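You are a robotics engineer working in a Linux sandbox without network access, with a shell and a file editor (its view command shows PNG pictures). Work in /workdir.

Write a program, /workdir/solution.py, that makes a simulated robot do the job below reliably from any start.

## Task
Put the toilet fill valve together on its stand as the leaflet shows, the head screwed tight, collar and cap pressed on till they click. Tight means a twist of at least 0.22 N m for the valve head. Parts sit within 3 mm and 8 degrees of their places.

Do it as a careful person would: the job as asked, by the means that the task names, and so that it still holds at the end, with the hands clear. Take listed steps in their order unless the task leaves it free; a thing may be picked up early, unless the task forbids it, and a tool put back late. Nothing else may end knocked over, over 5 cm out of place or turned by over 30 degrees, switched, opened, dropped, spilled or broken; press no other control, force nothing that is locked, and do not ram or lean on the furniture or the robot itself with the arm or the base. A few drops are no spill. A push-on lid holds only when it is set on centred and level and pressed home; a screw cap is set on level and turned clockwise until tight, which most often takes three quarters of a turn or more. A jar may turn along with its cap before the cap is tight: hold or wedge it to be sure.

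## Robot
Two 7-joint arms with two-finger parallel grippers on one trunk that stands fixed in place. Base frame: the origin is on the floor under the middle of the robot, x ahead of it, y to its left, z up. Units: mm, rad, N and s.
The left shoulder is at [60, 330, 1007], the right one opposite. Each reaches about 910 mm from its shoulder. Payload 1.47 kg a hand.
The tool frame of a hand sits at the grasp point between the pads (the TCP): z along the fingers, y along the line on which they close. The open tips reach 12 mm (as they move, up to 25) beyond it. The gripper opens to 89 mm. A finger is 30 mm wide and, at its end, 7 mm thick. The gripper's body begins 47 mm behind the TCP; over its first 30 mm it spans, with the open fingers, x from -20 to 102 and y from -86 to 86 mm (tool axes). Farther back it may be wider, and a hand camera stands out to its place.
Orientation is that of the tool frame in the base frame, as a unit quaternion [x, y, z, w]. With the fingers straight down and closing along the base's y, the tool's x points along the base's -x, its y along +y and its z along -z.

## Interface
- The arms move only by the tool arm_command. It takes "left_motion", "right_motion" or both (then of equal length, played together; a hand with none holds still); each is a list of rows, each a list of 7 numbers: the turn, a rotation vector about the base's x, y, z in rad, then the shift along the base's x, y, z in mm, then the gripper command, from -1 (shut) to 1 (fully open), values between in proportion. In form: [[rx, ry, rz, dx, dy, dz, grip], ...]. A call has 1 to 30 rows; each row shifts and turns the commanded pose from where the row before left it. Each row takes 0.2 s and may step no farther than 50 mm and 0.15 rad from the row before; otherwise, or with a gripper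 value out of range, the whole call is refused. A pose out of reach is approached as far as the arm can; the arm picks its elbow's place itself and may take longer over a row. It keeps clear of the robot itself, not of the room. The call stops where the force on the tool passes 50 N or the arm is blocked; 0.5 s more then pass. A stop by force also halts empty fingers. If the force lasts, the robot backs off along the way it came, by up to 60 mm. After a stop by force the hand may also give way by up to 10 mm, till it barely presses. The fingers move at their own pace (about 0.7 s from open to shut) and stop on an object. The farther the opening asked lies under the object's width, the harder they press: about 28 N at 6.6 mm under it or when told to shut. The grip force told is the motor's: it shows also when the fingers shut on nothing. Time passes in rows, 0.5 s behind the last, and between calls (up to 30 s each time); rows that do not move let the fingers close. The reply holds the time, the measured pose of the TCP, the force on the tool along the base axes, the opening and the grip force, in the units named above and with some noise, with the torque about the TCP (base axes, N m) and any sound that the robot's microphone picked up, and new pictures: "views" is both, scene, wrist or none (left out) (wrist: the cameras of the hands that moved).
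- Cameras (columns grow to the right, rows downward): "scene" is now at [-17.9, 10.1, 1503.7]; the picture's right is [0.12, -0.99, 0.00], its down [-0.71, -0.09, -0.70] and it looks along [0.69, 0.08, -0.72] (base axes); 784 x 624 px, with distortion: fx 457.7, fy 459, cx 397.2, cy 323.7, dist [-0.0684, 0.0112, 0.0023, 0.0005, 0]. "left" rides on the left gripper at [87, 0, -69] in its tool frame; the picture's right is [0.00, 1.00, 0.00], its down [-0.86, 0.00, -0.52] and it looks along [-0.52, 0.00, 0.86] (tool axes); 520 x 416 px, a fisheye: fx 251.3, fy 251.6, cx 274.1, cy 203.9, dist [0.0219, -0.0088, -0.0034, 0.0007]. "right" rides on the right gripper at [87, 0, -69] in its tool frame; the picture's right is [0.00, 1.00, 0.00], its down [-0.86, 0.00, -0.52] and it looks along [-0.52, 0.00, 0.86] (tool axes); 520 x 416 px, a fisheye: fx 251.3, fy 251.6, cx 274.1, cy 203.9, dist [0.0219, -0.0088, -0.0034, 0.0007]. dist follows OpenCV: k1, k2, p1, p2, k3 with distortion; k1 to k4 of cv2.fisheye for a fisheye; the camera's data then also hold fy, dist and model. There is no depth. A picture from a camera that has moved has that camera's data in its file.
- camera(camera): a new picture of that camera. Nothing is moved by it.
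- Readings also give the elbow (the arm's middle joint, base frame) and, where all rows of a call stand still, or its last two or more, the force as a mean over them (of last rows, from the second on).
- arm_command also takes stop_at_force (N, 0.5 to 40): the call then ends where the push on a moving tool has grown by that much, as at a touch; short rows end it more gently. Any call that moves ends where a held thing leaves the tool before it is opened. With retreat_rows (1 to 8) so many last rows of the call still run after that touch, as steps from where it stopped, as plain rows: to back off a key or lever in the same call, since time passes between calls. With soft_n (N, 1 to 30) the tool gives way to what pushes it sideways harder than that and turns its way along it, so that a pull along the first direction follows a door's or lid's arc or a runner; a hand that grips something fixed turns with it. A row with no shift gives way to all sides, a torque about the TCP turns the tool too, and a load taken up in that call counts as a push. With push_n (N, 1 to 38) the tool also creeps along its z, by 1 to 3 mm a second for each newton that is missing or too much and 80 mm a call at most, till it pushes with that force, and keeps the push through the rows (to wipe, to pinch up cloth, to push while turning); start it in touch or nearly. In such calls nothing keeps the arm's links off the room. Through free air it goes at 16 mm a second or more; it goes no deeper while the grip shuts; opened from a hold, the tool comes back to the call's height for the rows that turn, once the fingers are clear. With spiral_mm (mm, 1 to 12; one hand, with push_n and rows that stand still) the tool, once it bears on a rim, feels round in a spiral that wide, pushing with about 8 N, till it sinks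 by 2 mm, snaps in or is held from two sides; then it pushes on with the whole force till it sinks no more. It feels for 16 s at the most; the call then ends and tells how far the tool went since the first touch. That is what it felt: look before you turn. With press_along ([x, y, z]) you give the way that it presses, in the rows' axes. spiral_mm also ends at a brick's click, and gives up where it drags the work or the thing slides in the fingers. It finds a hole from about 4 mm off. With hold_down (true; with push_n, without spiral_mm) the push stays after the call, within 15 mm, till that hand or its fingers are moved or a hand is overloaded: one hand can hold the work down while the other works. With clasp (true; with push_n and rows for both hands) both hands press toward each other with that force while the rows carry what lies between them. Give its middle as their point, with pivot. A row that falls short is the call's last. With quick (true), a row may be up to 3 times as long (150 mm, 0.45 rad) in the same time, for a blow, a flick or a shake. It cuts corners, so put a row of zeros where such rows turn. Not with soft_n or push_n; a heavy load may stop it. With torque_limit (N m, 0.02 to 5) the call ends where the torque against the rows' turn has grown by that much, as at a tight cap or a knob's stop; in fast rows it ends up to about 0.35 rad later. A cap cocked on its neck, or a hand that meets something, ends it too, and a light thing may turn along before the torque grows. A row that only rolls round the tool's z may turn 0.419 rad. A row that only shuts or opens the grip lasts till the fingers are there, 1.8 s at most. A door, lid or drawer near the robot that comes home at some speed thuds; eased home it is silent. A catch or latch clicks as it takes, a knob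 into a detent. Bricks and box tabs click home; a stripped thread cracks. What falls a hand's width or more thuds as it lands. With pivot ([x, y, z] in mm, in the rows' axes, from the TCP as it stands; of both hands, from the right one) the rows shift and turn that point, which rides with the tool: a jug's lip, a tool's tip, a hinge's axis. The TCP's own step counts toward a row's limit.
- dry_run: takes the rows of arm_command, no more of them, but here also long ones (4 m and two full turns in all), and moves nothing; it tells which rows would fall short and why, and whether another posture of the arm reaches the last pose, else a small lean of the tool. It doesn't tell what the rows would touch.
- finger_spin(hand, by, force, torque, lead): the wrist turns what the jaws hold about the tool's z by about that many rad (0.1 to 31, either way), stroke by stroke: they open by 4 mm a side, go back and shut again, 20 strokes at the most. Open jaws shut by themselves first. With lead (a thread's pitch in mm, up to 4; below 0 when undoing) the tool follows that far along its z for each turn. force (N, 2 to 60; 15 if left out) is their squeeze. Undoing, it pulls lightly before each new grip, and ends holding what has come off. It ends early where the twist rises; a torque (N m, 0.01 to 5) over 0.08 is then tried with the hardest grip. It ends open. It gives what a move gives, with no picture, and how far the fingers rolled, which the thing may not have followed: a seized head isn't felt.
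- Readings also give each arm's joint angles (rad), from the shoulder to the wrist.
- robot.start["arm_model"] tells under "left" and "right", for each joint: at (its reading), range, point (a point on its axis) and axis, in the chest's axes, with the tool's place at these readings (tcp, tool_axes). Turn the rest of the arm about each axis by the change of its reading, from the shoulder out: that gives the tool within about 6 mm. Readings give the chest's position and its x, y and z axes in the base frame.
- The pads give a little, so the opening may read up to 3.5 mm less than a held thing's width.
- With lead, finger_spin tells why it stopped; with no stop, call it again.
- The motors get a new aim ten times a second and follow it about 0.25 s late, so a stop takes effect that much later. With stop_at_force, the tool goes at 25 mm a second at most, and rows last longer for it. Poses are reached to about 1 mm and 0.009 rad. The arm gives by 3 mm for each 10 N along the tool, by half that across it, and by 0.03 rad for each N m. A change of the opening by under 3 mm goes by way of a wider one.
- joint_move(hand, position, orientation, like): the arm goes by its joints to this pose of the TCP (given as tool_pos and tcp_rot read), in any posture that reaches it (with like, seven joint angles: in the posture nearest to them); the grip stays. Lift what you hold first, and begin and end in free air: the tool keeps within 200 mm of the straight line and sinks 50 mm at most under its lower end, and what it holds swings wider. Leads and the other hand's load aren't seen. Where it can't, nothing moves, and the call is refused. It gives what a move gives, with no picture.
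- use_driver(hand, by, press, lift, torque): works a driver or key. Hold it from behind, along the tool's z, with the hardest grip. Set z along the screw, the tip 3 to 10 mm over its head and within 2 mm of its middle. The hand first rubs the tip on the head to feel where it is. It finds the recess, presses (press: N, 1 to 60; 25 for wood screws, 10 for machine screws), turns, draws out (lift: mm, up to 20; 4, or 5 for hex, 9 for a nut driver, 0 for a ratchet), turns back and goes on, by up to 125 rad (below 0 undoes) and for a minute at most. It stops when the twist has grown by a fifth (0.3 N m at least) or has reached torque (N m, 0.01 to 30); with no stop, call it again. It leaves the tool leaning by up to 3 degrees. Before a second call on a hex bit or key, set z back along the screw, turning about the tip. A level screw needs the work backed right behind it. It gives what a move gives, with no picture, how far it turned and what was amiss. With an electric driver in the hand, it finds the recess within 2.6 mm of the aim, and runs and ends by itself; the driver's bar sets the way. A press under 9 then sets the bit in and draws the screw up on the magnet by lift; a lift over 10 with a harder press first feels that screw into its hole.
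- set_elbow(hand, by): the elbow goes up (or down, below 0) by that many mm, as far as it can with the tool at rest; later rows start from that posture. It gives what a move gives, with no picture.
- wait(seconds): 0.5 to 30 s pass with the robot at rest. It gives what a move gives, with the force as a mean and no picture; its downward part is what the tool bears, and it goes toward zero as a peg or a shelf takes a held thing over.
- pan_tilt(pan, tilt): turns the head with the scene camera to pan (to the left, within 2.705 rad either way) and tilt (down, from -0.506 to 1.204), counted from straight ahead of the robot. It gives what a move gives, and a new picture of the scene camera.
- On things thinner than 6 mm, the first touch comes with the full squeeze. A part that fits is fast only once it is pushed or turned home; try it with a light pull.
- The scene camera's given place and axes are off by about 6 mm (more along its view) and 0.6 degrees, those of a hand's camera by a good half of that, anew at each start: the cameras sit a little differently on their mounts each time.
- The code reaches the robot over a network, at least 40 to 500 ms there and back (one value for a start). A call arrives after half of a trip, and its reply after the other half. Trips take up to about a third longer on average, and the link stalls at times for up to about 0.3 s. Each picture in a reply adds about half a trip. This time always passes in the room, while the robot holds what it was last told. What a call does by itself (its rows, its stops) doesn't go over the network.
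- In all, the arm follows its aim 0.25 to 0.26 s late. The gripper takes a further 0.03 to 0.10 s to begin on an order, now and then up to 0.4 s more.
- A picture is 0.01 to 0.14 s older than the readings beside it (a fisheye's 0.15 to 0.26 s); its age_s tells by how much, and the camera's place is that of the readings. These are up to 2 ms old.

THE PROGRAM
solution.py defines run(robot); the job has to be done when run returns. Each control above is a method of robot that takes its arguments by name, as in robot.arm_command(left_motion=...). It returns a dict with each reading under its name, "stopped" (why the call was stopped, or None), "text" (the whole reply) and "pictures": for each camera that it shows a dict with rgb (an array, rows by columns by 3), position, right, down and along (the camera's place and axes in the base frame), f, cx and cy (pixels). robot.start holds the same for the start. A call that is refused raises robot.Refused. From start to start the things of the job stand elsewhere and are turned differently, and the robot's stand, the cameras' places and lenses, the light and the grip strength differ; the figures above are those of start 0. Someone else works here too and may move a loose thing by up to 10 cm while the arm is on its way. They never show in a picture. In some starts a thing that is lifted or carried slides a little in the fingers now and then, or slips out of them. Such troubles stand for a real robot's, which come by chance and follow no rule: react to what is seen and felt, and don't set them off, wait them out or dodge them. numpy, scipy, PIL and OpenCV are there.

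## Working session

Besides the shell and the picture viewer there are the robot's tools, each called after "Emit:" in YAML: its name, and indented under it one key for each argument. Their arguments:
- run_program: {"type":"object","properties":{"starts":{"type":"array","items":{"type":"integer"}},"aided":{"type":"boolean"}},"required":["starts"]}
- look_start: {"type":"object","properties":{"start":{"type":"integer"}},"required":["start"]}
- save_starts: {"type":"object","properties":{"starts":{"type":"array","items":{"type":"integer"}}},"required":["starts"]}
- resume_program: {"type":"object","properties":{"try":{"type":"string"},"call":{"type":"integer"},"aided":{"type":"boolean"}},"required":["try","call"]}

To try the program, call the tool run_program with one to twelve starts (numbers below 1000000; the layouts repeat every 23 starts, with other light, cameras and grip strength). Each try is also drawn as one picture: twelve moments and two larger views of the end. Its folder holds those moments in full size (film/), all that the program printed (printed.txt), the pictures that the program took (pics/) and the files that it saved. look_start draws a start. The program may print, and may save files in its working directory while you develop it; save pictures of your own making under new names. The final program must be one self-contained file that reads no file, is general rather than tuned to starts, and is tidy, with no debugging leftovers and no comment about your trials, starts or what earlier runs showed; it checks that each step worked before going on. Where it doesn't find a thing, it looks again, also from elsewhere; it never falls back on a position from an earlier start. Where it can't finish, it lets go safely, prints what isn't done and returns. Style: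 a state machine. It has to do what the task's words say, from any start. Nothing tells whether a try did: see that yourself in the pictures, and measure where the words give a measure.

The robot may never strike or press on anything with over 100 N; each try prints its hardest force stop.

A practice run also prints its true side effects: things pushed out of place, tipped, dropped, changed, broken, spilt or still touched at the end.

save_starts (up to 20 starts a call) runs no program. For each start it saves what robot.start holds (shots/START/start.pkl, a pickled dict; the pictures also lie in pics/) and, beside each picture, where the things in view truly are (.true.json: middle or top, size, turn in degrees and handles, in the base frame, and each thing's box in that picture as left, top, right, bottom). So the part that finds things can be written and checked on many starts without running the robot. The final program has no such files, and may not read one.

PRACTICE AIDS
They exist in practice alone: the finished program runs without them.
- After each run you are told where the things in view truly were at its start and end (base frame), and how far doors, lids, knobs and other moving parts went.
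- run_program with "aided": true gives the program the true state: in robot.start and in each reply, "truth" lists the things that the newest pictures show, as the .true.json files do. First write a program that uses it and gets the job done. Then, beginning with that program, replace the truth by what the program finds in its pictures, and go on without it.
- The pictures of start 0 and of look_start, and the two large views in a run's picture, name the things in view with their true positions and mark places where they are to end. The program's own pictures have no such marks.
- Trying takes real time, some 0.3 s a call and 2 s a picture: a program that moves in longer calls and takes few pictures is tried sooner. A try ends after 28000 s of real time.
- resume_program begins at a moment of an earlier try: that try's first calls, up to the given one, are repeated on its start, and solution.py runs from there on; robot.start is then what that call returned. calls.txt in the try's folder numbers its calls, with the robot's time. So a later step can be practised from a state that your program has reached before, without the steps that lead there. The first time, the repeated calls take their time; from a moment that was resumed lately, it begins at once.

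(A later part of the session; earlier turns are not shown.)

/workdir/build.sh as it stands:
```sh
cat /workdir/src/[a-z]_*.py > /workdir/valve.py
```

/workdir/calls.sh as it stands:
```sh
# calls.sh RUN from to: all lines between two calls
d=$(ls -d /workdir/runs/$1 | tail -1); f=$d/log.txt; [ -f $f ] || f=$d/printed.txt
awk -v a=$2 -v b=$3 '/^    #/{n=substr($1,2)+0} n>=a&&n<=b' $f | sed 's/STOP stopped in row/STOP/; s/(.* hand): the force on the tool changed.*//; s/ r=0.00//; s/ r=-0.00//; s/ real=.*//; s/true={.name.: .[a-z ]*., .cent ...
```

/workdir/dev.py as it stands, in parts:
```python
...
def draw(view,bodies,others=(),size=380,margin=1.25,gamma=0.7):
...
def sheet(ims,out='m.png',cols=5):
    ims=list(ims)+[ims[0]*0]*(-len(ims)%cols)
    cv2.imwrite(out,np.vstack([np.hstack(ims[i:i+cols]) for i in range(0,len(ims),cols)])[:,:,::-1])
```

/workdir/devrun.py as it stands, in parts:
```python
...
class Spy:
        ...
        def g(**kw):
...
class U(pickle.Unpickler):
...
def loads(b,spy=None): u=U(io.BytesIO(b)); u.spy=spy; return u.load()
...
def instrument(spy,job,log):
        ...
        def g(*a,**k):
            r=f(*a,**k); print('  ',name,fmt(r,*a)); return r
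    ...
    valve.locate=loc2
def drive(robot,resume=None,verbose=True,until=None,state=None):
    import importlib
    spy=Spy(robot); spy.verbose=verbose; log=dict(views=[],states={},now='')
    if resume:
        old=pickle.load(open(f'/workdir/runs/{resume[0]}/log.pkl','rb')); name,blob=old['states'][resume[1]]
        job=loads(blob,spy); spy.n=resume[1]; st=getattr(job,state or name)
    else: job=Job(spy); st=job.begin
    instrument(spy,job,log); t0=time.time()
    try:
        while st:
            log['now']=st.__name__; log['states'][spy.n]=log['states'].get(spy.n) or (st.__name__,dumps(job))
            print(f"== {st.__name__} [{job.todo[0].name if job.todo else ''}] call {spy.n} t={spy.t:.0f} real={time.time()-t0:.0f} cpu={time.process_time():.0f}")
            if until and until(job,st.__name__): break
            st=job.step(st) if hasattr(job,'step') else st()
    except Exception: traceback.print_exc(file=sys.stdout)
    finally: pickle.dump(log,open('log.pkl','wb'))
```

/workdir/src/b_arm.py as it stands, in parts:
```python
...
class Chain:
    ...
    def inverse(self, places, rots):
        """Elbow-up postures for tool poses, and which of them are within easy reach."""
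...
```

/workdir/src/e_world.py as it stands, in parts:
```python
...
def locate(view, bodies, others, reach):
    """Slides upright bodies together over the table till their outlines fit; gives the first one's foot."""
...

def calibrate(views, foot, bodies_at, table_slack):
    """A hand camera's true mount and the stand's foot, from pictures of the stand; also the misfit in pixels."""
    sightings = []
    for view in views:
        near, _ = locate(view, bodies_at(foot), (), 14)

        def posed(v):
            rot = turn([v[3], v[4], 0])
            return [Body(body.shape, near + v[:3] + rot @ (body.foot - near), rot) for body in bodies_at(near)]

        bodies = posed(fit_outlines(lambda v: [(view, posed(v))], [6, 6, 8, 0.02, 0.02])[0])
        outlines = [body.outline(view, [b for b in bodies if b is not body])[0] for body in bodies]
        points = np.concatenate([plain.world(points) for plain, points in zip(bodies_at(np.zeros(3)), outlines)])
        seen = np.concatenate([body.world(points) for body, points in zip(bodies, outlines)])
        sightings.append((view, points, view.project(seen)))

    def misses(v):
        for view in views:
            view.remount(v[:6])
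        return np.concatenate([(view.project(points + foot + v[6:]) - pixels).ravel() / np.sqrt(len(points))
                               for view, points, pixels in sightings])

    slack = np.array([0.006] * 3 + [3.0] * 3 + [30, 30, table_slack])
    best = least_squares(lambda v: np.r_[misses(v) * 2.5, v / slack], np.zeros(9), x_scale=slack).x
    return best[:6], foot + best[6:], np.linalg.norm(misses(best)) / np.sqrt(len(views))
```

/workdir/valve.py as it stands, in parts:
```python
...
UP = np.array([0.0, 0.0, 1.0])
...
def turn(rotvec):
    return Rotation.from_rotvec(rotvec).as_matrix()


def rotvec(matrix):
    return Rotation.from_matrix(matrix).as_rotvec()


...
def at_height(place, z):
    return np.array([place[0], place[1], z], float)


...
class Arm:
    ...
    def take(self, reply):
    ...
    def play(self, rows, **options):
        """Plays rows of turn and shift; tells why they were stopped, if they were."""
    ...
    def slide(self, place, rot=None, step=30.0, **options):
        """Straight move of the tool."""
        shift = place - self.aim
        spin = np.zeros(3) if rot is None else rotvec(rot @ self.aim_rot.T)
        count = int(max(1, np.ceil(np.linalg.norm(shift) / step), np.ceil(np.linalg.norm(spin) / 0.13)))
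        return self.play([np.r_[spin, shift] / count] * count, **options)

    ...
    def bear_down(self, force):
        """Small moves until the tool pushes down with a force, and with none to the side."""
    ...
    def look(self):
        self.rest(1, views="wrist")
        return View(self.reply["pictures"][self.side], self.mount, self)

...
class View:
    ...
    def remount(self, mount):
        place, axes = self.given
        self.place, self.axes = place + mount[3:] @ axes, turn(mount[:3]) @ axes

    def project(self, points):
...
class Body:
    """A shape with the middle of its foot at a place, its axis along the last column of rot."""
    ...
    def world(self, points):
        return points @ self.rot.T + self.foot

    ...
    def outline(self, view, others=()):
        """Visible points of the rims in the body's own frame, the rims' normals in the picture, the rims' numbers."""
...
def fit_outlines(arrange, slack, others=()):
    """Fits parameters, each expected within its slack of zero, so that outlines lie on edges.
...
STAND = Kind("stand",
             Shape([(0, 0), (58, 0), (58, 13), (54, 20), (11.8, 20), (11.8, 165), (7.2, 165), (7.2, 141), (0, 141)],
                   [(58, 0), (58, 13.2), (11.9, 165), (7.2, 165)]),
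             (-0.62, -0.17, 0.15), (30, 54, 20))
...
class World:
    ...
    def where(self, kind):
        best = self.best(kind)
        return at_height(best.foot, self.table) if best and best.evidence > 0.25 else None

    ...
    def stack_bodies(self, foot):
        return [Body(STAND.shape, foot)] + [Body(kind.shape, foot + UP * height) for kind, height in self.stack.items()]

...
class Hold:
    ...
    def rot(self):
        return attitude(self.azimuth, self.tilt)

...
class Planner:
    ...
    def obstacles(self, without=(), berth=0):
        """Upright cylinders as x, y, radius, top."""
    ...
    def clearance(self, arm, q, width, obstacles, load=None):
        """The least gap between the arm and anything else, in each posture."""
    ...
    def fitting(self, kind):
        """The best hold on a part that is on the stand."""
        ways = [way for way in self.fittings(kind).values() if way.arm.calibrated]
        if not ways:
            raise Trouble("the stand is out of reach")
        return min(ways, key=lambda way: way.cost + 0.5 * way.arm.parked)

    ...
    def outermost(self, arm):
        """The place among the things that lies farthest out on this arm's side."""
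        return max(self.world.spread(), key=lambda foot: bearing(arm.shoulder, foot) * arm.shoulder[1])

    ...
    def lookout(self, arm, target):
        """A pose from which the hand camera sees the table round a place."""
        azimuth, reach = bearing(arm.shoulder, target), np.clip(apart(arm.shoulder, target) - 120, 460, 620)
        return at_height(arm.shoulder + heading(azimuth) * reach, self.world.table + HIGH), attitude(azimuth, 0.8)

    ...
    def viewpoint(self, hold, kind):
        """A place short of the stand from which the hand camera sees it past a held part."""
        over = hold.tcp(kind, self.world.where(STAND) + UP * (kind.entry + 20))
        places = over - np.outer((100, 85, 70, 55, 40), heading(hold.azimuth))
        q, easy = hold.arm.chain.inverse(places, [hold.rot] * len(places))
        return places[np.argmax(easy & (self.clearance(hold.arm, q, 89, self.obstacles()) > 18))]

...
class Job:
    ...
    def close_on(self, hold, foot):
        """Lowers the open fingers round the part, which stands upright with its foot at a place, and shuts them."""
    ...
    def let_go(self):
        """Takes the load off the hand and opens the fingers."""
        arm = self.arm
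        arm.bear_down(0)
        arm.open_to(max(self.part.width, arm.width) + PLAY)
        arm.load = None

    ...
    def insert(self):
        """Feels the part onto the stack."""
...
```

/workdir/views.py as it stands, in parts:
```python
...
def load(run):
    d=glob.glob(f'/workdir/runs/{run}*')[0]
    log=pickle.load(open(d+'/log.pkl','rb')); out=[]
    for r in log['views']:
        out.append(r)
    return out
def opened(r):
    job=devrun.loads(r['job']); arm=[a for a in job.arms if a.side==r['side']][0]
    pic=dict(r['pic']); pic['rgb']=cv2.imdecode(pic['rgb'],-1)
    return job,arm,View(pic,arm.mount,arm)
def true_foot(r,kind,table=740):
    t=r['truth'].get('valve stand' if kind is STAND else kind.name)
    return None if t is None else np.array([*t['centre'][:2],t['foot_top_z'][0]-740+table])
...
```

```bash
cd /workdir; sh calls.sh 026_start1 422 462 120; sh calls.sh 026_start1 683 690 200
```

```text
 #422 790 r a d=[0. 0. 0.] r=0.09 p=[721.0, -129.0, 966.8] F=[0.4, 0.1, -0.4] Tz=0.03 w=60.3 
== screw [valve head] call 422 t=790
 #423 791 r a d=[0. 0. 0.] p=[721.0, -129.5, 967.5] F=[-0.23, -0.14, -0.09] Tz=0.0 w=60.3 wrist 
 height_on_stand valve head 152.10333479613442 stand err=[-0.5 -0.9 -0.4] tilt=0 true=[722.0, -128.0, 909.0] tilt 0
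 #424 792 r a d=[0. 0.1 0. ] p=[721.0, -129.5, 967.4] F=[1.2, -0.4, -0.8] Tz=0.03 w=60.3 
 #425 795 r a d=[ 0. 0. -42.6] p=[721.3, -129.0, 925.5] F=[-0.2, -0.1, -0.1] Tz=0.0 w=60.3 4 
 #426 796 r a d=[ 0.1 0.1 -0.8] p=[721.3, -128.9, 924.7] F=[-0.4, 0.9, 0.5] Tz=-0.02 w=60.3 
 #427 798 r a d=[0. 0. 0.] p=[721.8, -129.1, 925.0] F=[0.47, -0.09, 0.23] Tz=-0.02 w=47.0 
 #428 800 r a d=[ 0. 0. -8.] p=[721.7, -129.1, 925.0] F=[-0.4, 0.2, 9.9] Tz=0.04 w=47.0 
 #429 801 r a d=[0. 0. 0.] r=-3.00 p=[722.0, -128.9, 924.6] F=[-0.4, 0.3, 0.0] Tz=-0.13 w=47.0 0.25 STOP 2 (right hand):
 #430 802 r a d=[0. 0. 0.] p=[722.0, -128.9, 924.6] F=[-0.64, -0.4, -0.03] Tz=-0.05 w=47.0 
 #431 803 r a d=[-0.2 -0.1 -7. ] p=[722.1, -128.9, 924.6] F=[-3.8, -2.0, 7.3] Tz=-0.06 w=47.0 
 #432 804 r a d=[0. 0. 0.] p=[722.1, -128.9, 924.6] F=[-3.27, -1.36, 7.51] Tz=-0.05 w=47.0 
 #433 806 r a d=[-1.1 -0.5 -7. ] p=[722.0, -128.9, 924.5] F=[-3.8, -1.6, 14.6] Tz=-0.01 w=47.0 
 #434 807 r a d=[0. 0. 0.] p=[722.0, -128.9, 924.5] F=[-4.25, -1.75, 14.93] Tz=-0.02 w=47.0 
 #435 808 r a d=[-1.5 -0.6 -2.8] p=[721.9, -128.6, 924.2] F=[1.1, 1.2, 15.7] Tz=0.02 w=47.0 
 #436 809 r a d=[0. 0. 0.] p=[721.9, -128.6, 924.2] F=[0.37, 0.44, 15.8] Tz=-0.03 w=47.0 
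 #437 811 r a d=[0. 0. 0.] r=-0.01 p=[721.9, -128.6, 924.1] F=[0.2, 0.3, 15.8] Tz=-0.02 w=47.0 
 #438 812 r a d=[0. 0. 0.] r=-0.01 p=[721.9, -128.5, 924.0] F=[-1.1, -0.3, 17.0] Tz=0.18 w=47.0 
 #439 813 r a d=[0. 0. 0.] r=-0.01 p=[721.9, -128.6, 923.7] F=[-1.2, -0.4, 15.8] Tz=0.19 w=47.0 
 #440 814 r a d=[0. 0. 0.] r=-0.01 p=[722.2, -128.8, 923.5] F=[-1.8, -0.5, 15.8] Tz=0.18 w=46.5 
 #441 816 r a d=[0. 0. 0.] r=-0.01 p=[722.2, -128.7, 923.4] F=[-1.4, -1.3, 15.3] Tz=0.19 w=46.5 
 #442 817 r a d=[0. 0. 0.] r=-0.01 p=[722.2, -128.7, 923.2] F=[-0.4, 0.1, 16.0] Tz=0.19 w=46.5 
 #443 818 r a d=[0. 0. 0.] r=-0.01 p=[722.2, -128.7, 923.1] F=[-0.1, 0.2, 14.3] Tz=0.17 w=46.5 
 #444 819 r a d=[0. 0. 0.] r=-0.01 p=[722.0, -128.5, 922.7] F=[1.2, 0.4, 15.4] Tz=0.19 w=46.5 
 #445 820 r a d=[0. 0. 0.] r=-0.01 p=[722.0, -128.4, 922.7] F=[-0.7, 0.3, 14.4] Tz=0.19 w=46.5 
 #446 822 r a d=[0. 0. 0.] r=-0.01 p=[722.0, -128.4, 922.6] F=[1.1, 0.2, 13.9] Tz=0.21 w=46.5 
 #447 823 r a d=[0. 0. 0.] p=[722.0, -128.4, 922.6] F=[1.18, 0.27, 14.22] Tz=0.15 w=46.5 
 #448 824 r a d=[0.4 0.1 7. ] p=[722.0, -128.4, 922.5] F=[0.7, 0.1, 5.8] Tz=0.06 w=46.5 
 #449 826 r a d=[0. 0. 0.] p=[722.0, -128.4, 922.5] F=[1.18, 0.59, 6.32] Tz=0.11 w=46.5 
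 #450 826 r a d=[0.4 0.2 5.7] p=[722.0, -128.4, 922.6] F=[3.3, 0.8, 0.2] Tz=0.05 w=46.5 
 #451 828 r a d=[0. 0. 0.] p=[722.0, -128.4, 922.6] F=[3.94, 1.59, -0.1] Tz=0.07 w=46.5 
 #452 829 r a d=[ 1.4 0.6 -0.1] p=[722.1, -128.4, 922.5] F=[-2.7, 0.1, 3.0] Tz=0.04 w=46.5 
 #453 830 r a d=[0. 0. 0.] p=[722.1, -128.4, 922.5] F=[-1.77, 0.65, 2.47] Tz=0.0 w=46.5 
 #454 832 r a d=[-0.6 0.2 2.2] p=[722.2, -128.4, 922.5] F=[-3.1, -0.9, 0.3] Tz=0.07 w=46.5 
 #455 833 r a d=[0. 0. 0.] p=[722.2, -128.3, 922.5] F=[-2.02, -0.78, 0.08] Tz=-0.01 w=46.5 
 #456 834 r a d=[-0.7 -0.3 0.1] p=[722.0, -128.4, 922.5] F=[2.1, 0.1, 0.3] Tz=0.07 w=46.5 
 #457 835 r a d=[0. 0. 0.] p=[722.0, -128.4, 922.5] F=[2.38, -0.14, -0.2] Tz=0.06 w=46.5 
 #458 836 r a d=[ 0.8 -0. -0.2] p=[722.0, -128.4, 922.5] F=[2.5, -0.2, 0.2] Tz=0.03 w=46.5 
 #459 838 r a d=[0. 0. 0.] p=[720.8, -129.1, 922.7] F=[0.42, -0.16, -0.58] Tz=0.01 w=60.8 
 #460 839 r a d=[ 0. 0. 45.] p=[721.3, -128.7, 967.4] F=[-0.4, 0.6, -1.3] Tz=0.02 w=60.8 
 #461 840 r a d=[0. 0. 0.] r=0.10 p=[721.5, -129.4, 968.1] F=[0.2, -0.1, 1.3] Tz=0.0 w=60.8 
== screw [valve head] call 461 t=840
 #462 841 r a d=[0. 0. 0.] p=[721.3, -129.3, 967.4] F=[0.0, 0.05, -0.13] Tz=0.01 w=60.8 wrist 
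 height_on_stand valve head 152.28686531845065 stand err=[-0.1 -0.6 -0.4] tilt=0 true=[722.0, -128.0, 909.0] tilt 0
 #683 1156 r a d=[ 0. 0. 50.] p=[645.4, -313.9, 825.0] F=[-0.3, -0.4, -1.4] Tz=-0.01 w=12.3 
== offer [valve seal] call 683 t=1156
 #684 1159 r a d=[ 0. 0. 153.8] p=[645.6, -313.9, 979.6] F=[-0.5, 0.1, 0.7] Tz=0.01 w=12.3 
 #685 1161 r j d=[0 0 0] p=[620.8, -157.5, 980.4] F=[-0.1, 1.1, -0.4] Tz=-0.03 w=12.3 [0.3, 0.058, -0.007, 2.374, -0.031, -0.138, 0.03]
 #686 1162 r a d=[0. 0. 0.] p=[621.1, -157.1, 980.4] F=[-0.13, -0.19, 0.11] Tz=-0.06 w=12.3 wrist 
 fit_held shift=[ 0.54 -1.05 -0.16] lean=0.2 support=1.00 err=[ 0.6 -1.3 -1.8] tilt=1
 locate shift=[-0.49 1.8 0. ] support=0.86 err=[ 0. 1.8 -0.4] tilt=0
 #687 1164 r a d=[0. 0. 0.] p=[621.8, -159.5, 980.2] F=[-0.06, -0.01, 0.08] Tz=0.04 w=12.3 wrist 
 fit_held shift=[ 0.5 -1.12 -0.15] lean=0.3 support=1.00 err=[ 0.2 -0.8 -1. ] tilt=1
 locate shift=[ 1.08 -4.12 0. ] support=0.84 err=[ 1.1 -2.4 -0.4] tilt=0
 #688 1165 r a d=[0. 0. 0.] p=[621.6, -158.9, 980.2] F=[0.27, -0.22, -0.06] Tz=-0.01 w=12.3 wrist 
 fit_held shift=[ 0.4 -1.13 -0.14] lean=0.2 support=1.00 err=[-0. -1.3 -2. ] tilt=1
 locate shift=[-0.24 0.6 0. ] support=0.85 err=[ 0.9 -1.8 -0.4] tilt=0
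== insert [valve seal] call 688 t=1165
 #689 1168 r a d=[95.3 28.5 0. ] p=[716.4, -130.7, 981.3] F=[0.0, -0.4, -0.1] Tz=0.02 w=12.3 
 #690 1169 r a d=[ 0.1 0.2 -17.1] p=[716.8, -130.2, 963.1] F=[1.0, 0.4, -0.3] Tz=-0.02 w=12.3 5 
```

```bash
cd /workdir; cat > t.py <<'E'
from views import *
def state(run,n):
    log=pickle.load(open(f'runs/{run}/log.pkl','rb')); return devrun.loads(log['states'][n][1])
def why(job,arm,place,rot):
    P=job.planner; obstacles=P.obstacles(berth=90)
    print('from',arm.aim,'to',place,arm.joints)
    for level in job.world.table+np.arange(90,HIGH+100,90):
        start,end=(at_height(p,max(p[2],level)) for p in (arm.aim,place))
        q,easy=arm.chain.inverse([start,end],[arm.aim_rot,rot])
        path=np.linspace(q[0] if level>arm.aim[2] else arm.joints,q[1],16)
        print(level,easy,q[1],P.clearance(arm,path,arm.width,obstacles,arm.load).round(),P.clearance(arm,path,arm.width,obstacles[:1],arm.load).round()[::3])
job=state('026_start6',5); arm=job.arms[0]; why(job,arm,*job.planner.lookout(arm,job.planner.outermost(arm))); print(job.arms[1].aim)
job=state('026_start14',219); arm=job.arms[1]; g=job.planner.fitting(HEAD); why(job,arm,job.planner.viewpoint(g,HEAD),g.rot)
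job=state('026_start14',217); arm=job.arms[1]; g=job.planner.fitting(HEAD); why(job,arm,at_height(g.tcp(HEAD,job.world.where(STAND)),job.world.table+250),g.rot)
E
python t.py; cat layouts.py | head -20; cat plantest.py | head -40; sh calls.sh 026_start14 30 36 220
```

```text
from [ 475.   264.3 1150.2] to [ 514.39  257.76 1010.  ] [ 0.21 -0.16 -0.04  1.68 -0.01  1.62  0.01]
830.0 [ True  True] [ 0.16 -0.45  0.    2.73  0.    0.05 -0.  ] [328. 326. 312. 300. 288. 278. 269. 261. 255. 249. 245. 242.  -2.  -4.  -6.  -8.] [328. 326. 329. 335.  -2.  -8.]
920.0 [ True  True] [ 0.16 -0.45  0.    2.73  0.    0.05 -0.  ] [328. 326. 312. 300. 288. 278. 269. 261. 255. 249. 245. 242.  -2.  -4.  -6.  -8.] [328. 326. 329. 335.  -2.  -8.]
1010.0 [ True  True] [ 0.16 -0.45  0.    2.73  0.    0.05 -0.  ] [328. 326. 312. 300. 288. 278. 269. 261. 255. 249. 245. 242.  -2.  -4.  -6.  -8.] [328. 326. 329. 335.  -2.  -8.]
1100.0 [ True  True] [ 0.16 -0.58  0.    2.55  0.    0.37 -0.  ] [328. 327. 326. 320. 314. 309. 305. 301.  -2.  -5.  -8. -11. -14. -17. -20. -23.] [328. 327. 327.  -5. -14. -23.]
[ 474.43 -261.24 1150.  ]
from [ 432.6  -389.5   977.09] to [ 453.8  -391.71  953.96] [-0.15 -0.76 -0.    3.07  0.01 -0.02 -0.01]
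827.0898560657367 [ True  True] [-0.16 -0.28  0.    3.12 -0.   -0.8   0.  ] [-16.  -8.  -0.  14.  12.  11.   9.   8.   6.   5.   4.   3.   2.   1.  -0.  -1.] [-16. 258. 264. 254. 237. 221.]
917.0898560657367 [ True  True] [-0.16 -0.28  0.    3.12 -0.   -0.8   0.  ] [-16.  -8.  -0.  14.  12.  11.   9.   8.   6.   5.   4.   3.   2.   1.  -0.  -1.] [-16. 258. 264. 254. 237. 221.]
1007.0898560657367 [ True  True] [-0.16 -0.61  0.    3.1   0.   -0.45 -0.  ] [-38. -35. -31. -27. -23. -19. -15. -11.  -7.  -3.  50.  50.  51.  51.  51.  52.] [-38. -27. -15.  -3. 259. 264.]
1097.0898560657367 [ True  True] [-0.16 -0.89  0.    2.95 -0.   -0.01  0.  ] [-61. -60. -59. -59. -58. -57. -56. -55. -54. -53. -52. -51. -50. -50. -49. -48.] [-61. -59. -56. -53. -50. -48.]
from [ 431.64 -388.58  956.65] to [ 493.31 -397.92  987.09] [-0.15 -0.68 -0.    3.1   0.01 -0.12 -0.01]
827.0898560657367 [ True  True] [-0.16 -0.31  0.    2.98 -0.   -0.63  0.  ] [ 0.  3.  5.  8. 10. 13. 15. 17. 19. 21. 23. 25. 27. 29. 30. 32.] [260. 259. 259. 260. 261. 254.]
917.0898560657367 [ True  True] [-0.16 -0.31  0.    2.98 -0.   -0.63  0.  ] [ 0.  3.  5.  8. 10. 13. 15. 17. 19. 21. 23. 25. 27. 29. 30. 32.] [260. 259. 259. 260. 261. 254.]
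1007.0898560657367 [ True  True] [-0.16 -0.4   0.    2.97 -0.   -0.53  0.  ] [-40. -33. -26. -18. -11.  -3.  53.  53.  53.  53.  53.  53.  53.  53.  52.  52.] [-40. -18. 245. 248. 251. 255.]
1097.0898560657367 [ True  True] [-0.16 -0.68  0.    2.84 -0.   -0.12  0.  ] [-62. -58. -54. -50. -46. -42. -38. -33. -29. -24. -20. -15. -11.  -6.  -1. 142.] [-62. -50. -38. -24. -11. 228.]
import json,glob,pickle,numpy as np
def layout(s):
    T={}
    for f in glob.glob(f'/workdir/shots/{s}/pics/*.true.json'):
        for t in json.load(open(f))['things']: T[t['name']]=t
    return T
names=['valve stand','cone washer','lock collar','float cup','inlet filter','valve head','valve seal','valve cap','filter holder','leaflet']
if __name__=='__main__':
    print(' '*3+''.join(f'{n[-8:]:>12}' for n in names))
    for s in range(23):
        T=layout(s)
        print(f'{s:2} '+''.join((f"{T[n]['centre'][0]:6.0f},{T[n]['centre'][1]:5.0f}" if n in T else ' '*11+'-') for n in names), T.get('leaflet',{}).get('yaw'))
from dev import *
import time
NAME={STAND:'valve stand'}
class FR:
    def __init__(s,st): s.start=st
def setup(s):
    st=pickle.load(open(f'shots/{s}/start.pkl','rb')); T=layouts.layout(s)
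    arms=[Arm(FR(st),side) for side in ('left','right')]
    W=World(st['head pan, tilt'][0])
    for k in THINGS: W.note(k,at_height(T[NAME.get(k,k.name)]['centre'],740))
    for a in arms:
        az=[bearing(a.shoulder,f) for f in W.loose().values()]; az=max(az) if a.side=='left' else min(az)
        a.place=at_height(a.shoulder+heading(az)*420,1150); a.rot=attitude(az,0); a.joints=a.chain.inverse(a.place,a.rot)[0][0]
    return W,arms,Planner(W,arms)
def desc(w,foot): return f"{w.azimuth-bearing(w.arm.shoulder,foot):+.1f}"
if __name__=='__main__':
  for s in range(23):
    W,arms,P=setup(s); line=''; t=time.time()
    for k in PARTS:
        takes,gives=P.picks(k,W.where(k)),P.fittings(k)
        p=P.pair(takes,gives)
        if p: line+=f" | {p[0].arm.side[0]}{p[0].tilt:4} {desc(p[0],W.where(k))} {desc(p[1],W.where(STAND))} {p[0].cost+p[1].cost:3.0f}"
        else:
            r=P.relay(k,takes,gives); line+=f" | RELAY {len(takes)} {len(gives)} "+(f"{r[0].arm.side[0]}{r[0].tilt} {apart(r[2],W.where(k)):.0f}" if r else 'NONE  ')
        W.vacated.append(W.where(k)[:2]); W.stack[k]=k.seat
    print(f'{s:2}',line,round(time.time()-t))
 #30 68 r a d=[0. 0. 0.] p=[449.8, -366.6, 960.3] F=[-0.15, -0.36, -0.31] Tz=0.03 w=88.5 wrist 
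 #31 72 r j d=[0 0 0] p=[440.9, -418.7, 959.7] F=[-0.5, -0.3, 0.0] Tz=0.01 w=88.5 [-0.775, -0.098, -0.113, 2.742, -1.534, -0.883, 0.595]
 #32 73 r a d=[0. 0. 0.] p=[441.1, -418.5, 959.8] F=[-0.33, -0.06, -0.03] Tz=-0.01 w=88.5 wrist 
 #33 76 r j d=[0 0 0] p=[459.3, -394.8, 949.9] F=[0.5, 0.1, -0.1] Tz=0.03 w=88.5 [-0.173, -0.223, 0.007, 3.103, -0.009, -0.84, 0.009]
 #34 77 r a d=[0. 0. 0.] p=[459.3, -394.9, 949.8] F=[-0.21, 0.12, 0.36] Tz=-0.03 w=88.5 wrist 
 locate shift=[11.72 0.12 0. ] support=0.43 err=[ 6.2 -0.4 0.5] tilt=0
 locate shift=[ 5.78 -3.98 0. ] support=0.34 err=[ 0.3 -4.5 0.5] tilt=0
 locate shift=[2.29 0.23 0. ] support=0.51 err=[-3.2 -0.3 0.5] tilt=0
 locate shift=[ 4.81 -3.07 0. ] support=0.56 err=[-0.7 -3.6 0.5] tilt=0
 locate shift=[ 1.52 -1.51 0. ] support=0.54 err=[-4. -2. 0.5] tilt=0
 calibrate 5 views mount=[ 0.33 0.03 -0.15 -3.77 -2.35 11.47] foot=[ 505.46 -400.14 737.09] misfit=0.92 err=[ 1.5 0.9 -2.4] tilt=0
== choose [cone washer] call 34 t=77
 plan cone washer left tilt=1.1 az=-0.88->-1.02 cost=1.3+0.5 spot=None
== approach [cone washer] call 34 t=77
 REFUSED joint_move it found no way there; nothing moved
Setback: it found no way there; nothing moved.
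== recover [cone washer] call 35 t=77
 #36 80 r a d=[0. 0. 0.] p=[459.3, -394.9, 949.9] F=[-0.18, 0.03, -0.14] Tz=0.04 w=88.5 
```

```bash
cd /workdir; python - <<'E'
s=open('devrun.py').read()
s=s.replace('''    instrument(spy,job,log); t0=time.time()
    try:''','''    instrument(spy,job,log); t0=time.time()
    real=sys.stdout; sys.stdout=open('log.txt','w')
    try:
        if script: script(job,spy); st=None''').replace("until=None,state=None):","until=None,state=None,script=None):")
s=s.replace("    finally: pickle.dump(log,open('log.pkl','wb'))","""    finally:
        pickle.dump(log,open('log.pkl','wb')); sys.stdout.close(); sys.stdout=real
        L=open('log.txt').read().split('\\n')
        from collections import Counter
        print(dict(Counter(l[:60] for l in L if l.startswith(('Setback','Trace','Not done','The fill')))))""")
open('devrun.py','w').write(s)
E
cat > solution.py <<'E'
import sys; sys.path.insert(0,'/workdir')
import devrun
from valve import *
def script(job,spy):
    arm,world=job.arm,job.world
    def T(n=4): 
        t=[]
        for _ in range(n):
            arm.take(spy.wait(seconds=0.5)); t.append(arm.torque[2])
        return np.mean(t)
    def yaw(): return rotvec(arm.rot@job.give.rot.T)[2]
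    job.close_on(job.give,world.where(STAND)+UP*152.7)
    arm.slide(arm.aim-UP*6,step=4)
    arm.play([np.r_[-UP*0.05,0,0,0]]*30,torque_limit=0.14); print('yaw',yaw())
    if not arm.reply['stopped']: arm.play([np.r_[-UP*0.05,0,0,0]]*28,torque_limit=0.14); print('yaw',yaw())
    for push,limit in ((8,0.18),(8,0.22),(8,0.26),(8,0.3),(8,0.34),(10,0.38),(10,0.42),(12,0.46)):
        arm.bear_down(push); t=T(2); y=yaw()
        st=arm.play([np.r_[-UP*0.01,0,0,0]]*30,torque_limit=limit)
        print('RESULT push',push,arm.force,'limit',limit,'t0',round(t,2),'stopped',bool(st),'turned',round(yaw()-y,3),'z',arm.place[2])
    for limit in (0.1,0.15,0.2,0.25,0.3):
        arm.bear_down(8); t=T(2); y=yaw()
        st=arm.play([np.r_[UP*0.01,0,0,0]]*20,torque_limit=limit)
        print('RESULT undo limit',limit,'t0',round(t,2),'stopped',bool(st),'turned',round(yaw()-y,3),'T',arm.torque[2])
        if not st: break
    job.let_go(); arm.slide(arm.aim+UP*45); arm.look(); print('RESULT',spy.fresh['valve stand'],spy.fresh['valve head'])
    r=spy.camera(camera=arm.side); print('RESULT',list(r))
def run(robot): devrun.drive(robot,resume=('026_start1',342),script=script)
E
python - <<'E'
import sys; sys.path.insert(0,'/workdir')
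from views import *
r=[r for r in load('026_start1/'[:-1]+'/') if r['n'] in (343,382,423,682,643)] if False else None
log=pickle.load(open('/workdir/runs/026_start1/log.pkl','rb'))
for r in log['views']:
    if r['state']=='screw': print(r['n'],r['truth']['valve stand']['yaw'],r['truth']['valve head']['yaw'])
E
```

```text
223 125.0 -148.0
238 124.0 40.0
259 124.0 -131.0
278 124.0 57.0
299 124.0 -115.0
322 124.0 73.0
343 124.0 -99.0
382 124.0 -167.0
423 123.0 -168.0
462 123.0 -168.0
497 122.0 -170.0
535 122.0 -171.0
571 122.0 -171.0
606 122.0 -172.0
643 121.0 -174.0
```

Emit:
resume_program:
  try: "026_start1"
  call: 342
  aided: true

```text
start 1: the program ran to its end; ended at 845 s after 115 calls; force stops 0; side effects: none; picture: runs/027_start1/film.png
truly, at the start (base frame, mm): valve stand middle [724.0, -128.0, 822.0], turned 124.0 degrees; cone washer middle [600.0, 75.0, 747.0], turned 0.0 degrees; float cup middle [709.0, 205.0, 765.0], turned 38.0 degrees; inlet filter middle [596.0, 12.0, 755.0], turned -98.0 degrees; valve seal middle [652.0, -313.0, 749.0], turned -4.0 degrees; lock collar middle [599.0, 214.0, 748.0], turned 60.0 degrees; valve head middle [767.0, -282.0, 757.0], turned -157.0 degrees; valve cap middle [570.0, -273.0, 754.0], turned -115.0 degrees; filter holder middle [595.0, -165.0, 748.0], turned -90.0 degrees
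truly, at the end (base frame, mm): valve stand middle [723.0, -128.0, 822.0], turned 120.0 degrees; cone washer middle [722.0, -128.0, 767.0], turned -14.0 degrees; float cup middle [723.0, -128.0, 816.0], turned 10.0 degrees; inlet filter middle [723.0, -127.0, 899.0], turned -106.0 degrees; valve seal middle [652.0, -313.0, 749.0], turned -4.0 degrees; lock collar middle [723.0, -128.0, 783.0], turned 36.0 degrees; valve head middle [723.0, -128.0, 909.0], turned -173.0 degrees; valve cap middle [570.0, -273.0, 754.0], turned -115.0 degrees; filter holder middle [595.0, -165.0, 748.0], turned -90.0 degrees; leaflet middle [866.0, 194.0, 873.0], turned -89.0 degrees
{}
```

```bash
cd /workdir; d=$(ls -d runs/* | tail -1); grep "RESULT\|yaw\|STOP\|Error" $d/log.txt | sed 's/(right hand).*//' | cut -c1-420
```

```text
    #348 693 r a d=[0. 0. 0.] r=-1.50 p=[722.2, -128.5, 925.0] F=[0.4, -0.2, 0.5] Tz=-0.04 w=46.3 0.14 STOP stopped in row 23 
yaw -1.1250550780459538
    #356 703 r a d=[0. 0. 0.] r=-0.30 p=[722.2, -128.5, 925.0] F=[-0.4, 0.5, -0.1] Tz=-0.01 w=46.3 0.18 STOP stopped in row 3 
RESULT push 8 [-0.4  0.5 -0.1] limit 0.18 t0 -0.04 stopped True turned -0.013 z 925.0
    #364 714 r a d=[0. 0. 0.] r=-0.30 p=[722.2, -128.5, 924.9] F=[0.9, 0.4, -0.4] Tz=-0.07 w=46.3 0.22 STOP stopped in row 4 
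RESULT push 8 [ 0.9  0.4 -0.4] limit 0.22 t0 -0.02 stopped True turned -0.021 z 924.9
    #372 725 r a d=[0. 0. 0.] r=-0.30 p=[722.2, -128.5, 924.9] F=[0.1, 0.6, 1.0] Tz=-0.03 w=46.3 0.26 STOP stopped in row 4 
RESULT push 8 [0.1 0.6 1. ] limit 0.26 t0 -0.02 stopped True turned -0.017 z 924.9
    #380 735 r a d=[0. 0. 0.] r=-0.30 p=[722.3, -128.5, 924.9] F=[0.9, -0.3, -0.1] Tz=-0.13 w=46.3 0.3 STOP stopped in row 4 
RESULT push 8 [ 0.9 -0.3 -0.1] limit 0.3 t0 -0.02 stopped True turned -0.019 z 924.9
    #388 746 r a d=[0. 0. 0.] r=-0.30 p=[722.3, -128.6, 924.9] F=[-0.2, 0.7, -0.8] Tz=-0.07 w=46.3 0.34 STOP stopped in row 4 
RESULT push 8 [-0.2  0.7 -0.8] limit 0.34 t0 -0.04 stopped True turned -0.021 z 924.9
    #396 758 r a d=[0. 0. 0.] r=-0.30 p=[722.3, -128.5, 924.7] F=[-0.7, 0.1, -0.1] Tz=-0.02 w=46.3 0.38 STOP stopped in row 5 
RESULT push 10 [-0.7  0.1 -0.1] limit 0.38 t0 -0.02 stopped True turned -0.026 z 924.7
    #404 776 r a d=[0. 0. 0.] r=-0.30 p=[722.5, -128.3, 923.2] F=[0.0, -0.5, 1.0] Tz=-0.04 w=46.0 0.42 STOP stopped in row 29 
RESULT push 10 [ 0.  -0.5  1. ] limit 0.42 t0 -0.01 stopped True turned -0.254 z 923.2
    #412 787 r a d=[0. 0. 0.] r=-0.30 p=[722.7, -128.1, 923.0] F=[-0.5, 0.9, -0.2] Tz=-0.04 w=46.0 0.46 STOP stopped in row 4 
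RESULT push 12 [-0.5  0.9 -0.2] limit 0.46 t0 -0.04 stopped True turned -0.016 z 923.0
    #420 797 r a d=[0. 0. 0.] r=0.20 p=[722.7, -128.1, 922.9] F=[0.6, 0.1, 0.8] Tz=0.08 w=46.0 0.1 STOP stopped in row 2 
RESULT undo limit 0.1 t0 -0.02 stopped True turned 0.004 T 0.08
    #428 808 r a d=[0. 0. 0.] r=0.20 p=[722.8, -128.0, 922.9] F=[0.0, -0.1, 0.8] Tz=0.14 w=46.0 0.15 STOP stopped in row 3 
RESULT undo limit 0.15 t0 0.11 stopped True turned 0.004 T 0.14
    #436 818 r a d=[0. 0. 0.] r=0.20 p=[722.6, -128.1, 922.8] F=[-0.3, 0.0, 0.0] Tz=0.15 w=45.6 0.2 STOP stopped in row 3 
RESULT undo limit 0.2 t0 0.08 stopped True turned 0.004 T 0.15
    #444 828 r a d=[0. 0. 0.] r=0.20 p=[722.5, -128.1, 922.7] F=[0.3, -1.1, -0.2] Tz=0.04 w=45.6 0.25 STOP stopped in row 4 
RESULT undo limit 0.25 t0 0.12 stopped True turned 0.006 T 0.04
    #452 839 r a d=[0. 0. 0.] r=0.20 p=[722.4, -128.1, 922.7] F=[0.5, -0.9, 0.0] Tz=0.04 w=45.6 0.3 STOP stopped in row 4 
RESULT undo limit 0.3 t0 0.05 stopped True turned 0.008 T 0.04
RESULT {'name': 'valve stand', 'centre': [723.0, -128.0, 822.0], 'size': [116.0, 116.0, 165.0], 'yaw': 120.0, 'tilt': 0, 'foot_top_z': [740.0, 905.0]} {'name': 'valve head', 'centre': [723.0, -128.0, 909.0], 'size': [47.0, 47.0, 34.0], 'yaw': -173.0, 'tilt': 0, 'foot_top_z': [892.0, 926.0]}
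RESULT ['stopped', 'text', 'taken', 'truth', 'pictures']
```

```bash
cd /workdir; cat > t.py <<'E'
from views import *
log=pickle.load(open('runs/026_start14/log.pkl','rb'))
ims=[]
for r in log['views']:
    if r['state']!='search' or r['side']!='right': continue
    job,arm,view=opened(r); W=job.world
    f=true_foot(r,STAND,740)
    print(r['n'],r['pic']['age_s'],arm.joints,arm.place,f,W.where(STAND))
    ims.append(draw(view,W.stack_bodies(f),size=330,margin=1.5))
sheet(ims,cols=4)
E
python t.py; sh calls.sh 026_start14 20 33 200 | grep " j "
```

```text
22 0.197 [-0.91 -0.45 -0.03  2.73 -0.05  0.05  0.04] [ 335.9 -698.1 1010.6] [ 504. -401.  740.] [ 556.06 -441.32  740.  ]
24 0.2 [-0.24 -0.45  0.04  2.73  0.05  0.06 -0.04] [ 509.2 -430.4 1010.3] [ 504. -401.  740.] [ 556.06 -441.32  740.  ]
26 0.212 [-0.56 -0.43  0.03  2.5   0.47  0.96 -1.43] [ 417.9 -460.9  975. ] [ 504. -401.  740.] [ 498.52 -401.54  740.  ]
28 0.197 [ 0.18 -0.43  0.02  2.5  -0.45  0.95  1.41] [ 441.2 -319.2  975. ] [ 504. -401.  740.] [ 498.52 -401.54  740.  ]
30 0.194 [ 0.5  -0.1   0.06  2.73  1.55 -0.88 -0.62] [ 449.8 -366.6  960.3] [ 504. -401.  740.] [ 498.52 -401.54  740.  ]
32 0.206 [-0.78 -0.1  -0.11  2.74 -1.53 -0.88  0.6 ] [ 441.1 -418.5  959.8] [ 504. -401.  740.] [ 498.52 -401.54  740.  ]
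34 0.206 [-0.17 -0.22  0.01  3.1  -0.01 -0.84  0.01] [ 459.3 -394.9  949.8] [ 504. -401.  740.] [ 498.52 -401.54  740.  ]
 #20 44 l j d=[0 0 0] p=[376.6, 55.2, 1150.0] F=[0.0, -0.4, -0.1] Tz=0.01 w=88.8 [0.719, -0.168, -0.005, 1.698, 0.002, 1.606, -0.002]
 #21 47 r j d=[0 0 0] p=[335.8, -698.0, 1010.7] F=[-1.1, 0.1, 0.1] Tz=0.02 w=88.5 [-0.909, -0.449, -0.028, 2.735, -0.054, 0.054, 0.042]
 #23 51 r j d=[0 0 0] p=[509.2, -430.6, 1010.3] F=[-0.3, 0.0, 0.3] Tz=0.03 w=88.5 [-0.248, -0.447, 0.038, 2.731, 0.051, 0.056, -0.033]
 #25 57 r j d=[0 0 0] p=[417.8, -460.8, 975.1] F=[0.1, -0.5, -0.6] Tz=-0.03 w=88.5 [-0.562, -0.428, 0.028, 2.503, 0.468, 0.958, -1.428]
 #27 62 r j d=[0 0 0] p=[441.2, -319.0, 975.0] F=[1.1, -0.3, -0.1] Tz=0.0 w=88.5 [0.185, -0.428, 0.024, 2.505, -0.447, 0.948, 1.41]
 #29 67 r j d=[0 0 0] p=[449.8, -366.4, 960.4] F=[-0.7, 0.1, 0.1] Tz=-0.04 w=88.5 [0.503, -0.099, 0.061, 2.735, 1.546, -0.881, -0.614]
 #31 72 r j d=[0 0 0] p=[440.9, -418.7, 959.7] F=[-0.5, -0.3, 0.0] Tz=0.01 w=88.5 [-0.775, -0.098, -0.113, 2.742, -1.534, -0.883, 0.595]
 #33 76 r j d=[0 0 0] p=[459.3, -394.8, 949.9] F=[0.5, 0.1, -0.1] Tz=0.03 w=88.5 [-0.173, -0.223, 0.007, 3.103, -0.009, -0.84, 0.009]
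```

View /workdir/m.png

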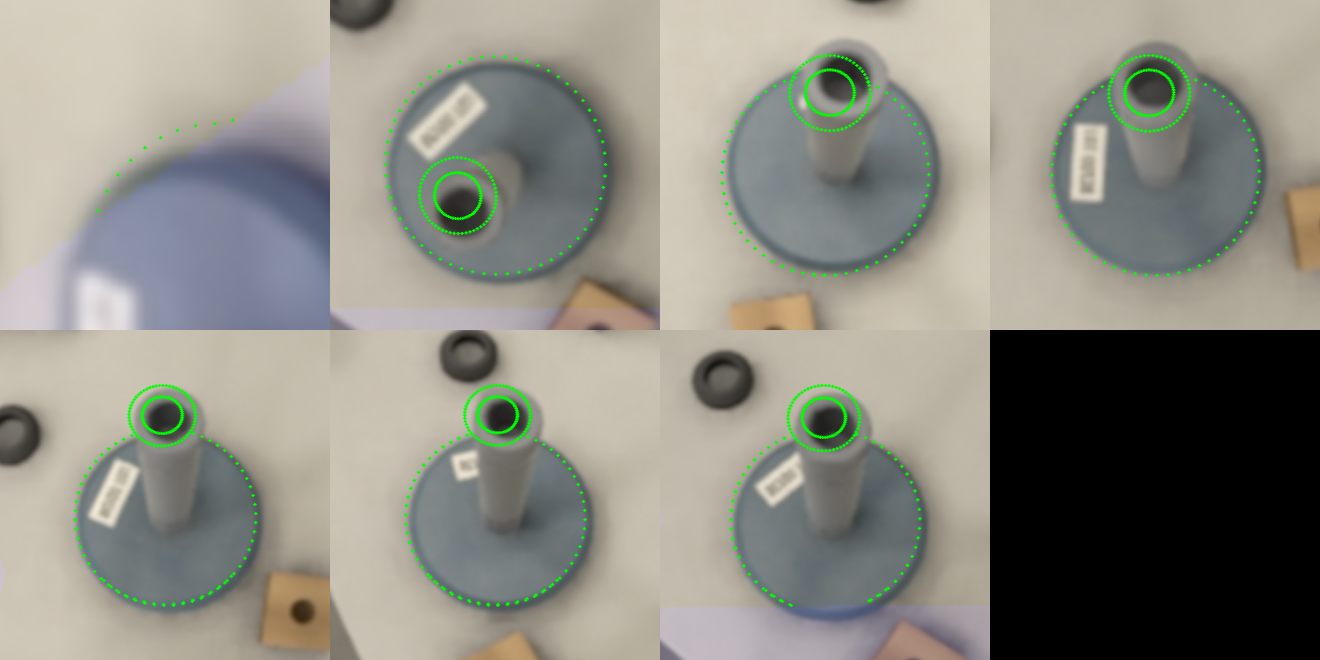

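```bash
cd /workdir; python - <<'E'
p='src/e_world.py'; s=open(p).read()
a=s.index("def calibrate(views")
s=s[:a]+'''def trace(view, foot, bodies_at, reach):
    """Points on the stack's rims, from its foot, and the pixels where a picture shows them."""
    near, _ = locate(view, bodies_at(foot), (), reach)

    def posed(v):
        rot = turn([v[3], v[4], 0])
        return [Body(body.shape, near + v[:3] + rot @ (body.foot - near), rot) for body in bodies_at(near)]

    bodies = posed(fit_outlines(lambda v: [(view, posed(v))], [6, 6, 8, 0.02, 0.02])[0])
    outlines = [body.outline(view, [b for b in bodies if b is not body])[0] for body in bodies]
    points = np.concatenate([plain.world(points) for plain, points in zip(bodies_at(np.zeros(3)), outlines)])
    return points, view.project(np.concatenate([body.world(points) for body, points in zip(bodies, outlines)]))


def calibrate(views, foot, bodies_at, table_slack):
    """A hand camera's true mount and the stand's foot, from pictures of the stand; also the misfit in pixels."""
    def misses(v):
        for view in views:
            view.remount(v[:6])
        return [(view.project(points + foot + v[6:]) - pixels).ravel() / np.sqrt(len(points))
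                for view, (points, pixels) in zip(views, traces)]

    def weighed(v):
        return np.concatenate([2.5 * miss / (1 + miss @ miss) ** 0.25 for miss in misses(v)] + [v / slack])

    slack, values = np.array([0.007] * 3 + [3.5, 3.5, 6, 30, 30, table_slack]), np.zeros(9)
    for reach in (14, 6, 3):
        traces = [trace(view, foot + values[6:], bodies_at, reach) for view in views]
        values = least_squares(weighed, values, x_scale=slack).x
        misfit = np.linalg.norm(np.concatenate(misses(values))) / np.sqrt(len(views))
    return values[:6], foot + values[6:], misfit
'''
open(p,'w').write(s)
E
sh build.sh; cat > caltest.py <<'E'
from views import *
import time
for run in sys.argv[1:]:
    log=pickle.load(open(f'runs/{run}/log.pkl','rb'))
    for side in ('left','right'):
        rs=[r for r in log['views'] if r['state'] in('search','calibrate') and r['side']==side]
        rs=[r for r in rs if abs(opened(r)[1].place[2]-1010)>8]
        if len(rs)<3: continue
        job=opened(rs[0])[0]; views=[opened(r)[2] for r in rs]
        for v in views: v.remount(np.zeros(6))
        t=time.time(); m,f,mis=calibrate(views,at_height(job.world.where(STAND),740),job.world.stack_bodies,20)
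        print(run,side,len(views),(m*[57.3,57.3,57.3,1,1,1]).round(2),'err',f-true_foot(rs[-1],STAND),'misfit %.2f'%mis,'%.1fs'%(time.time()-t))
E
python caltest.py 026_start14 026_start3 026_start1 018_start0
```

```text
026_start14 left 3 [ 0.37 -0.65 -0.06 13.27 -2.21 16.51] err [ 38.82 -52.79 -14.86] misfit 2.64 1.0s
026_start14 right 5 [ 0.17  0.15 -0.06 -3.17 -2.59 11.42] err [ 1.53  0.55 -1.24] misfit 0.29 1.4s
026_start3 left 6 [ 0.37 -0.46 -0.22  0.47 -3.04  8.2 ] err [ 0.01 -0.61 -1.85] misfit 0.25 1.3s
026_start1 left 3 [ 0.23 -0.11  0.   -1.68  0.11  4.62] err [-1.35  0.31 -0.91] misfit 0.18 0.9s
026_start1 right 5 [ 0.54 -0.03  0.12  0.63  1.82  1.24] err [-0.42 -0.64 -1.17] misfit 0.14 1.2s
018_start0 left 6 [ 0.44 -0.01 -0.21  2.02 -1.08 -3.85] err [-0.47  0.57 -1.58] misfit 0.25 1.6s
018_start0 right 6 [-0.22 -0.4   0.05  0.46  0.06 -1.73] err [ 0.14 -0.69 -0.51] misfit 0.18 1.7s
```

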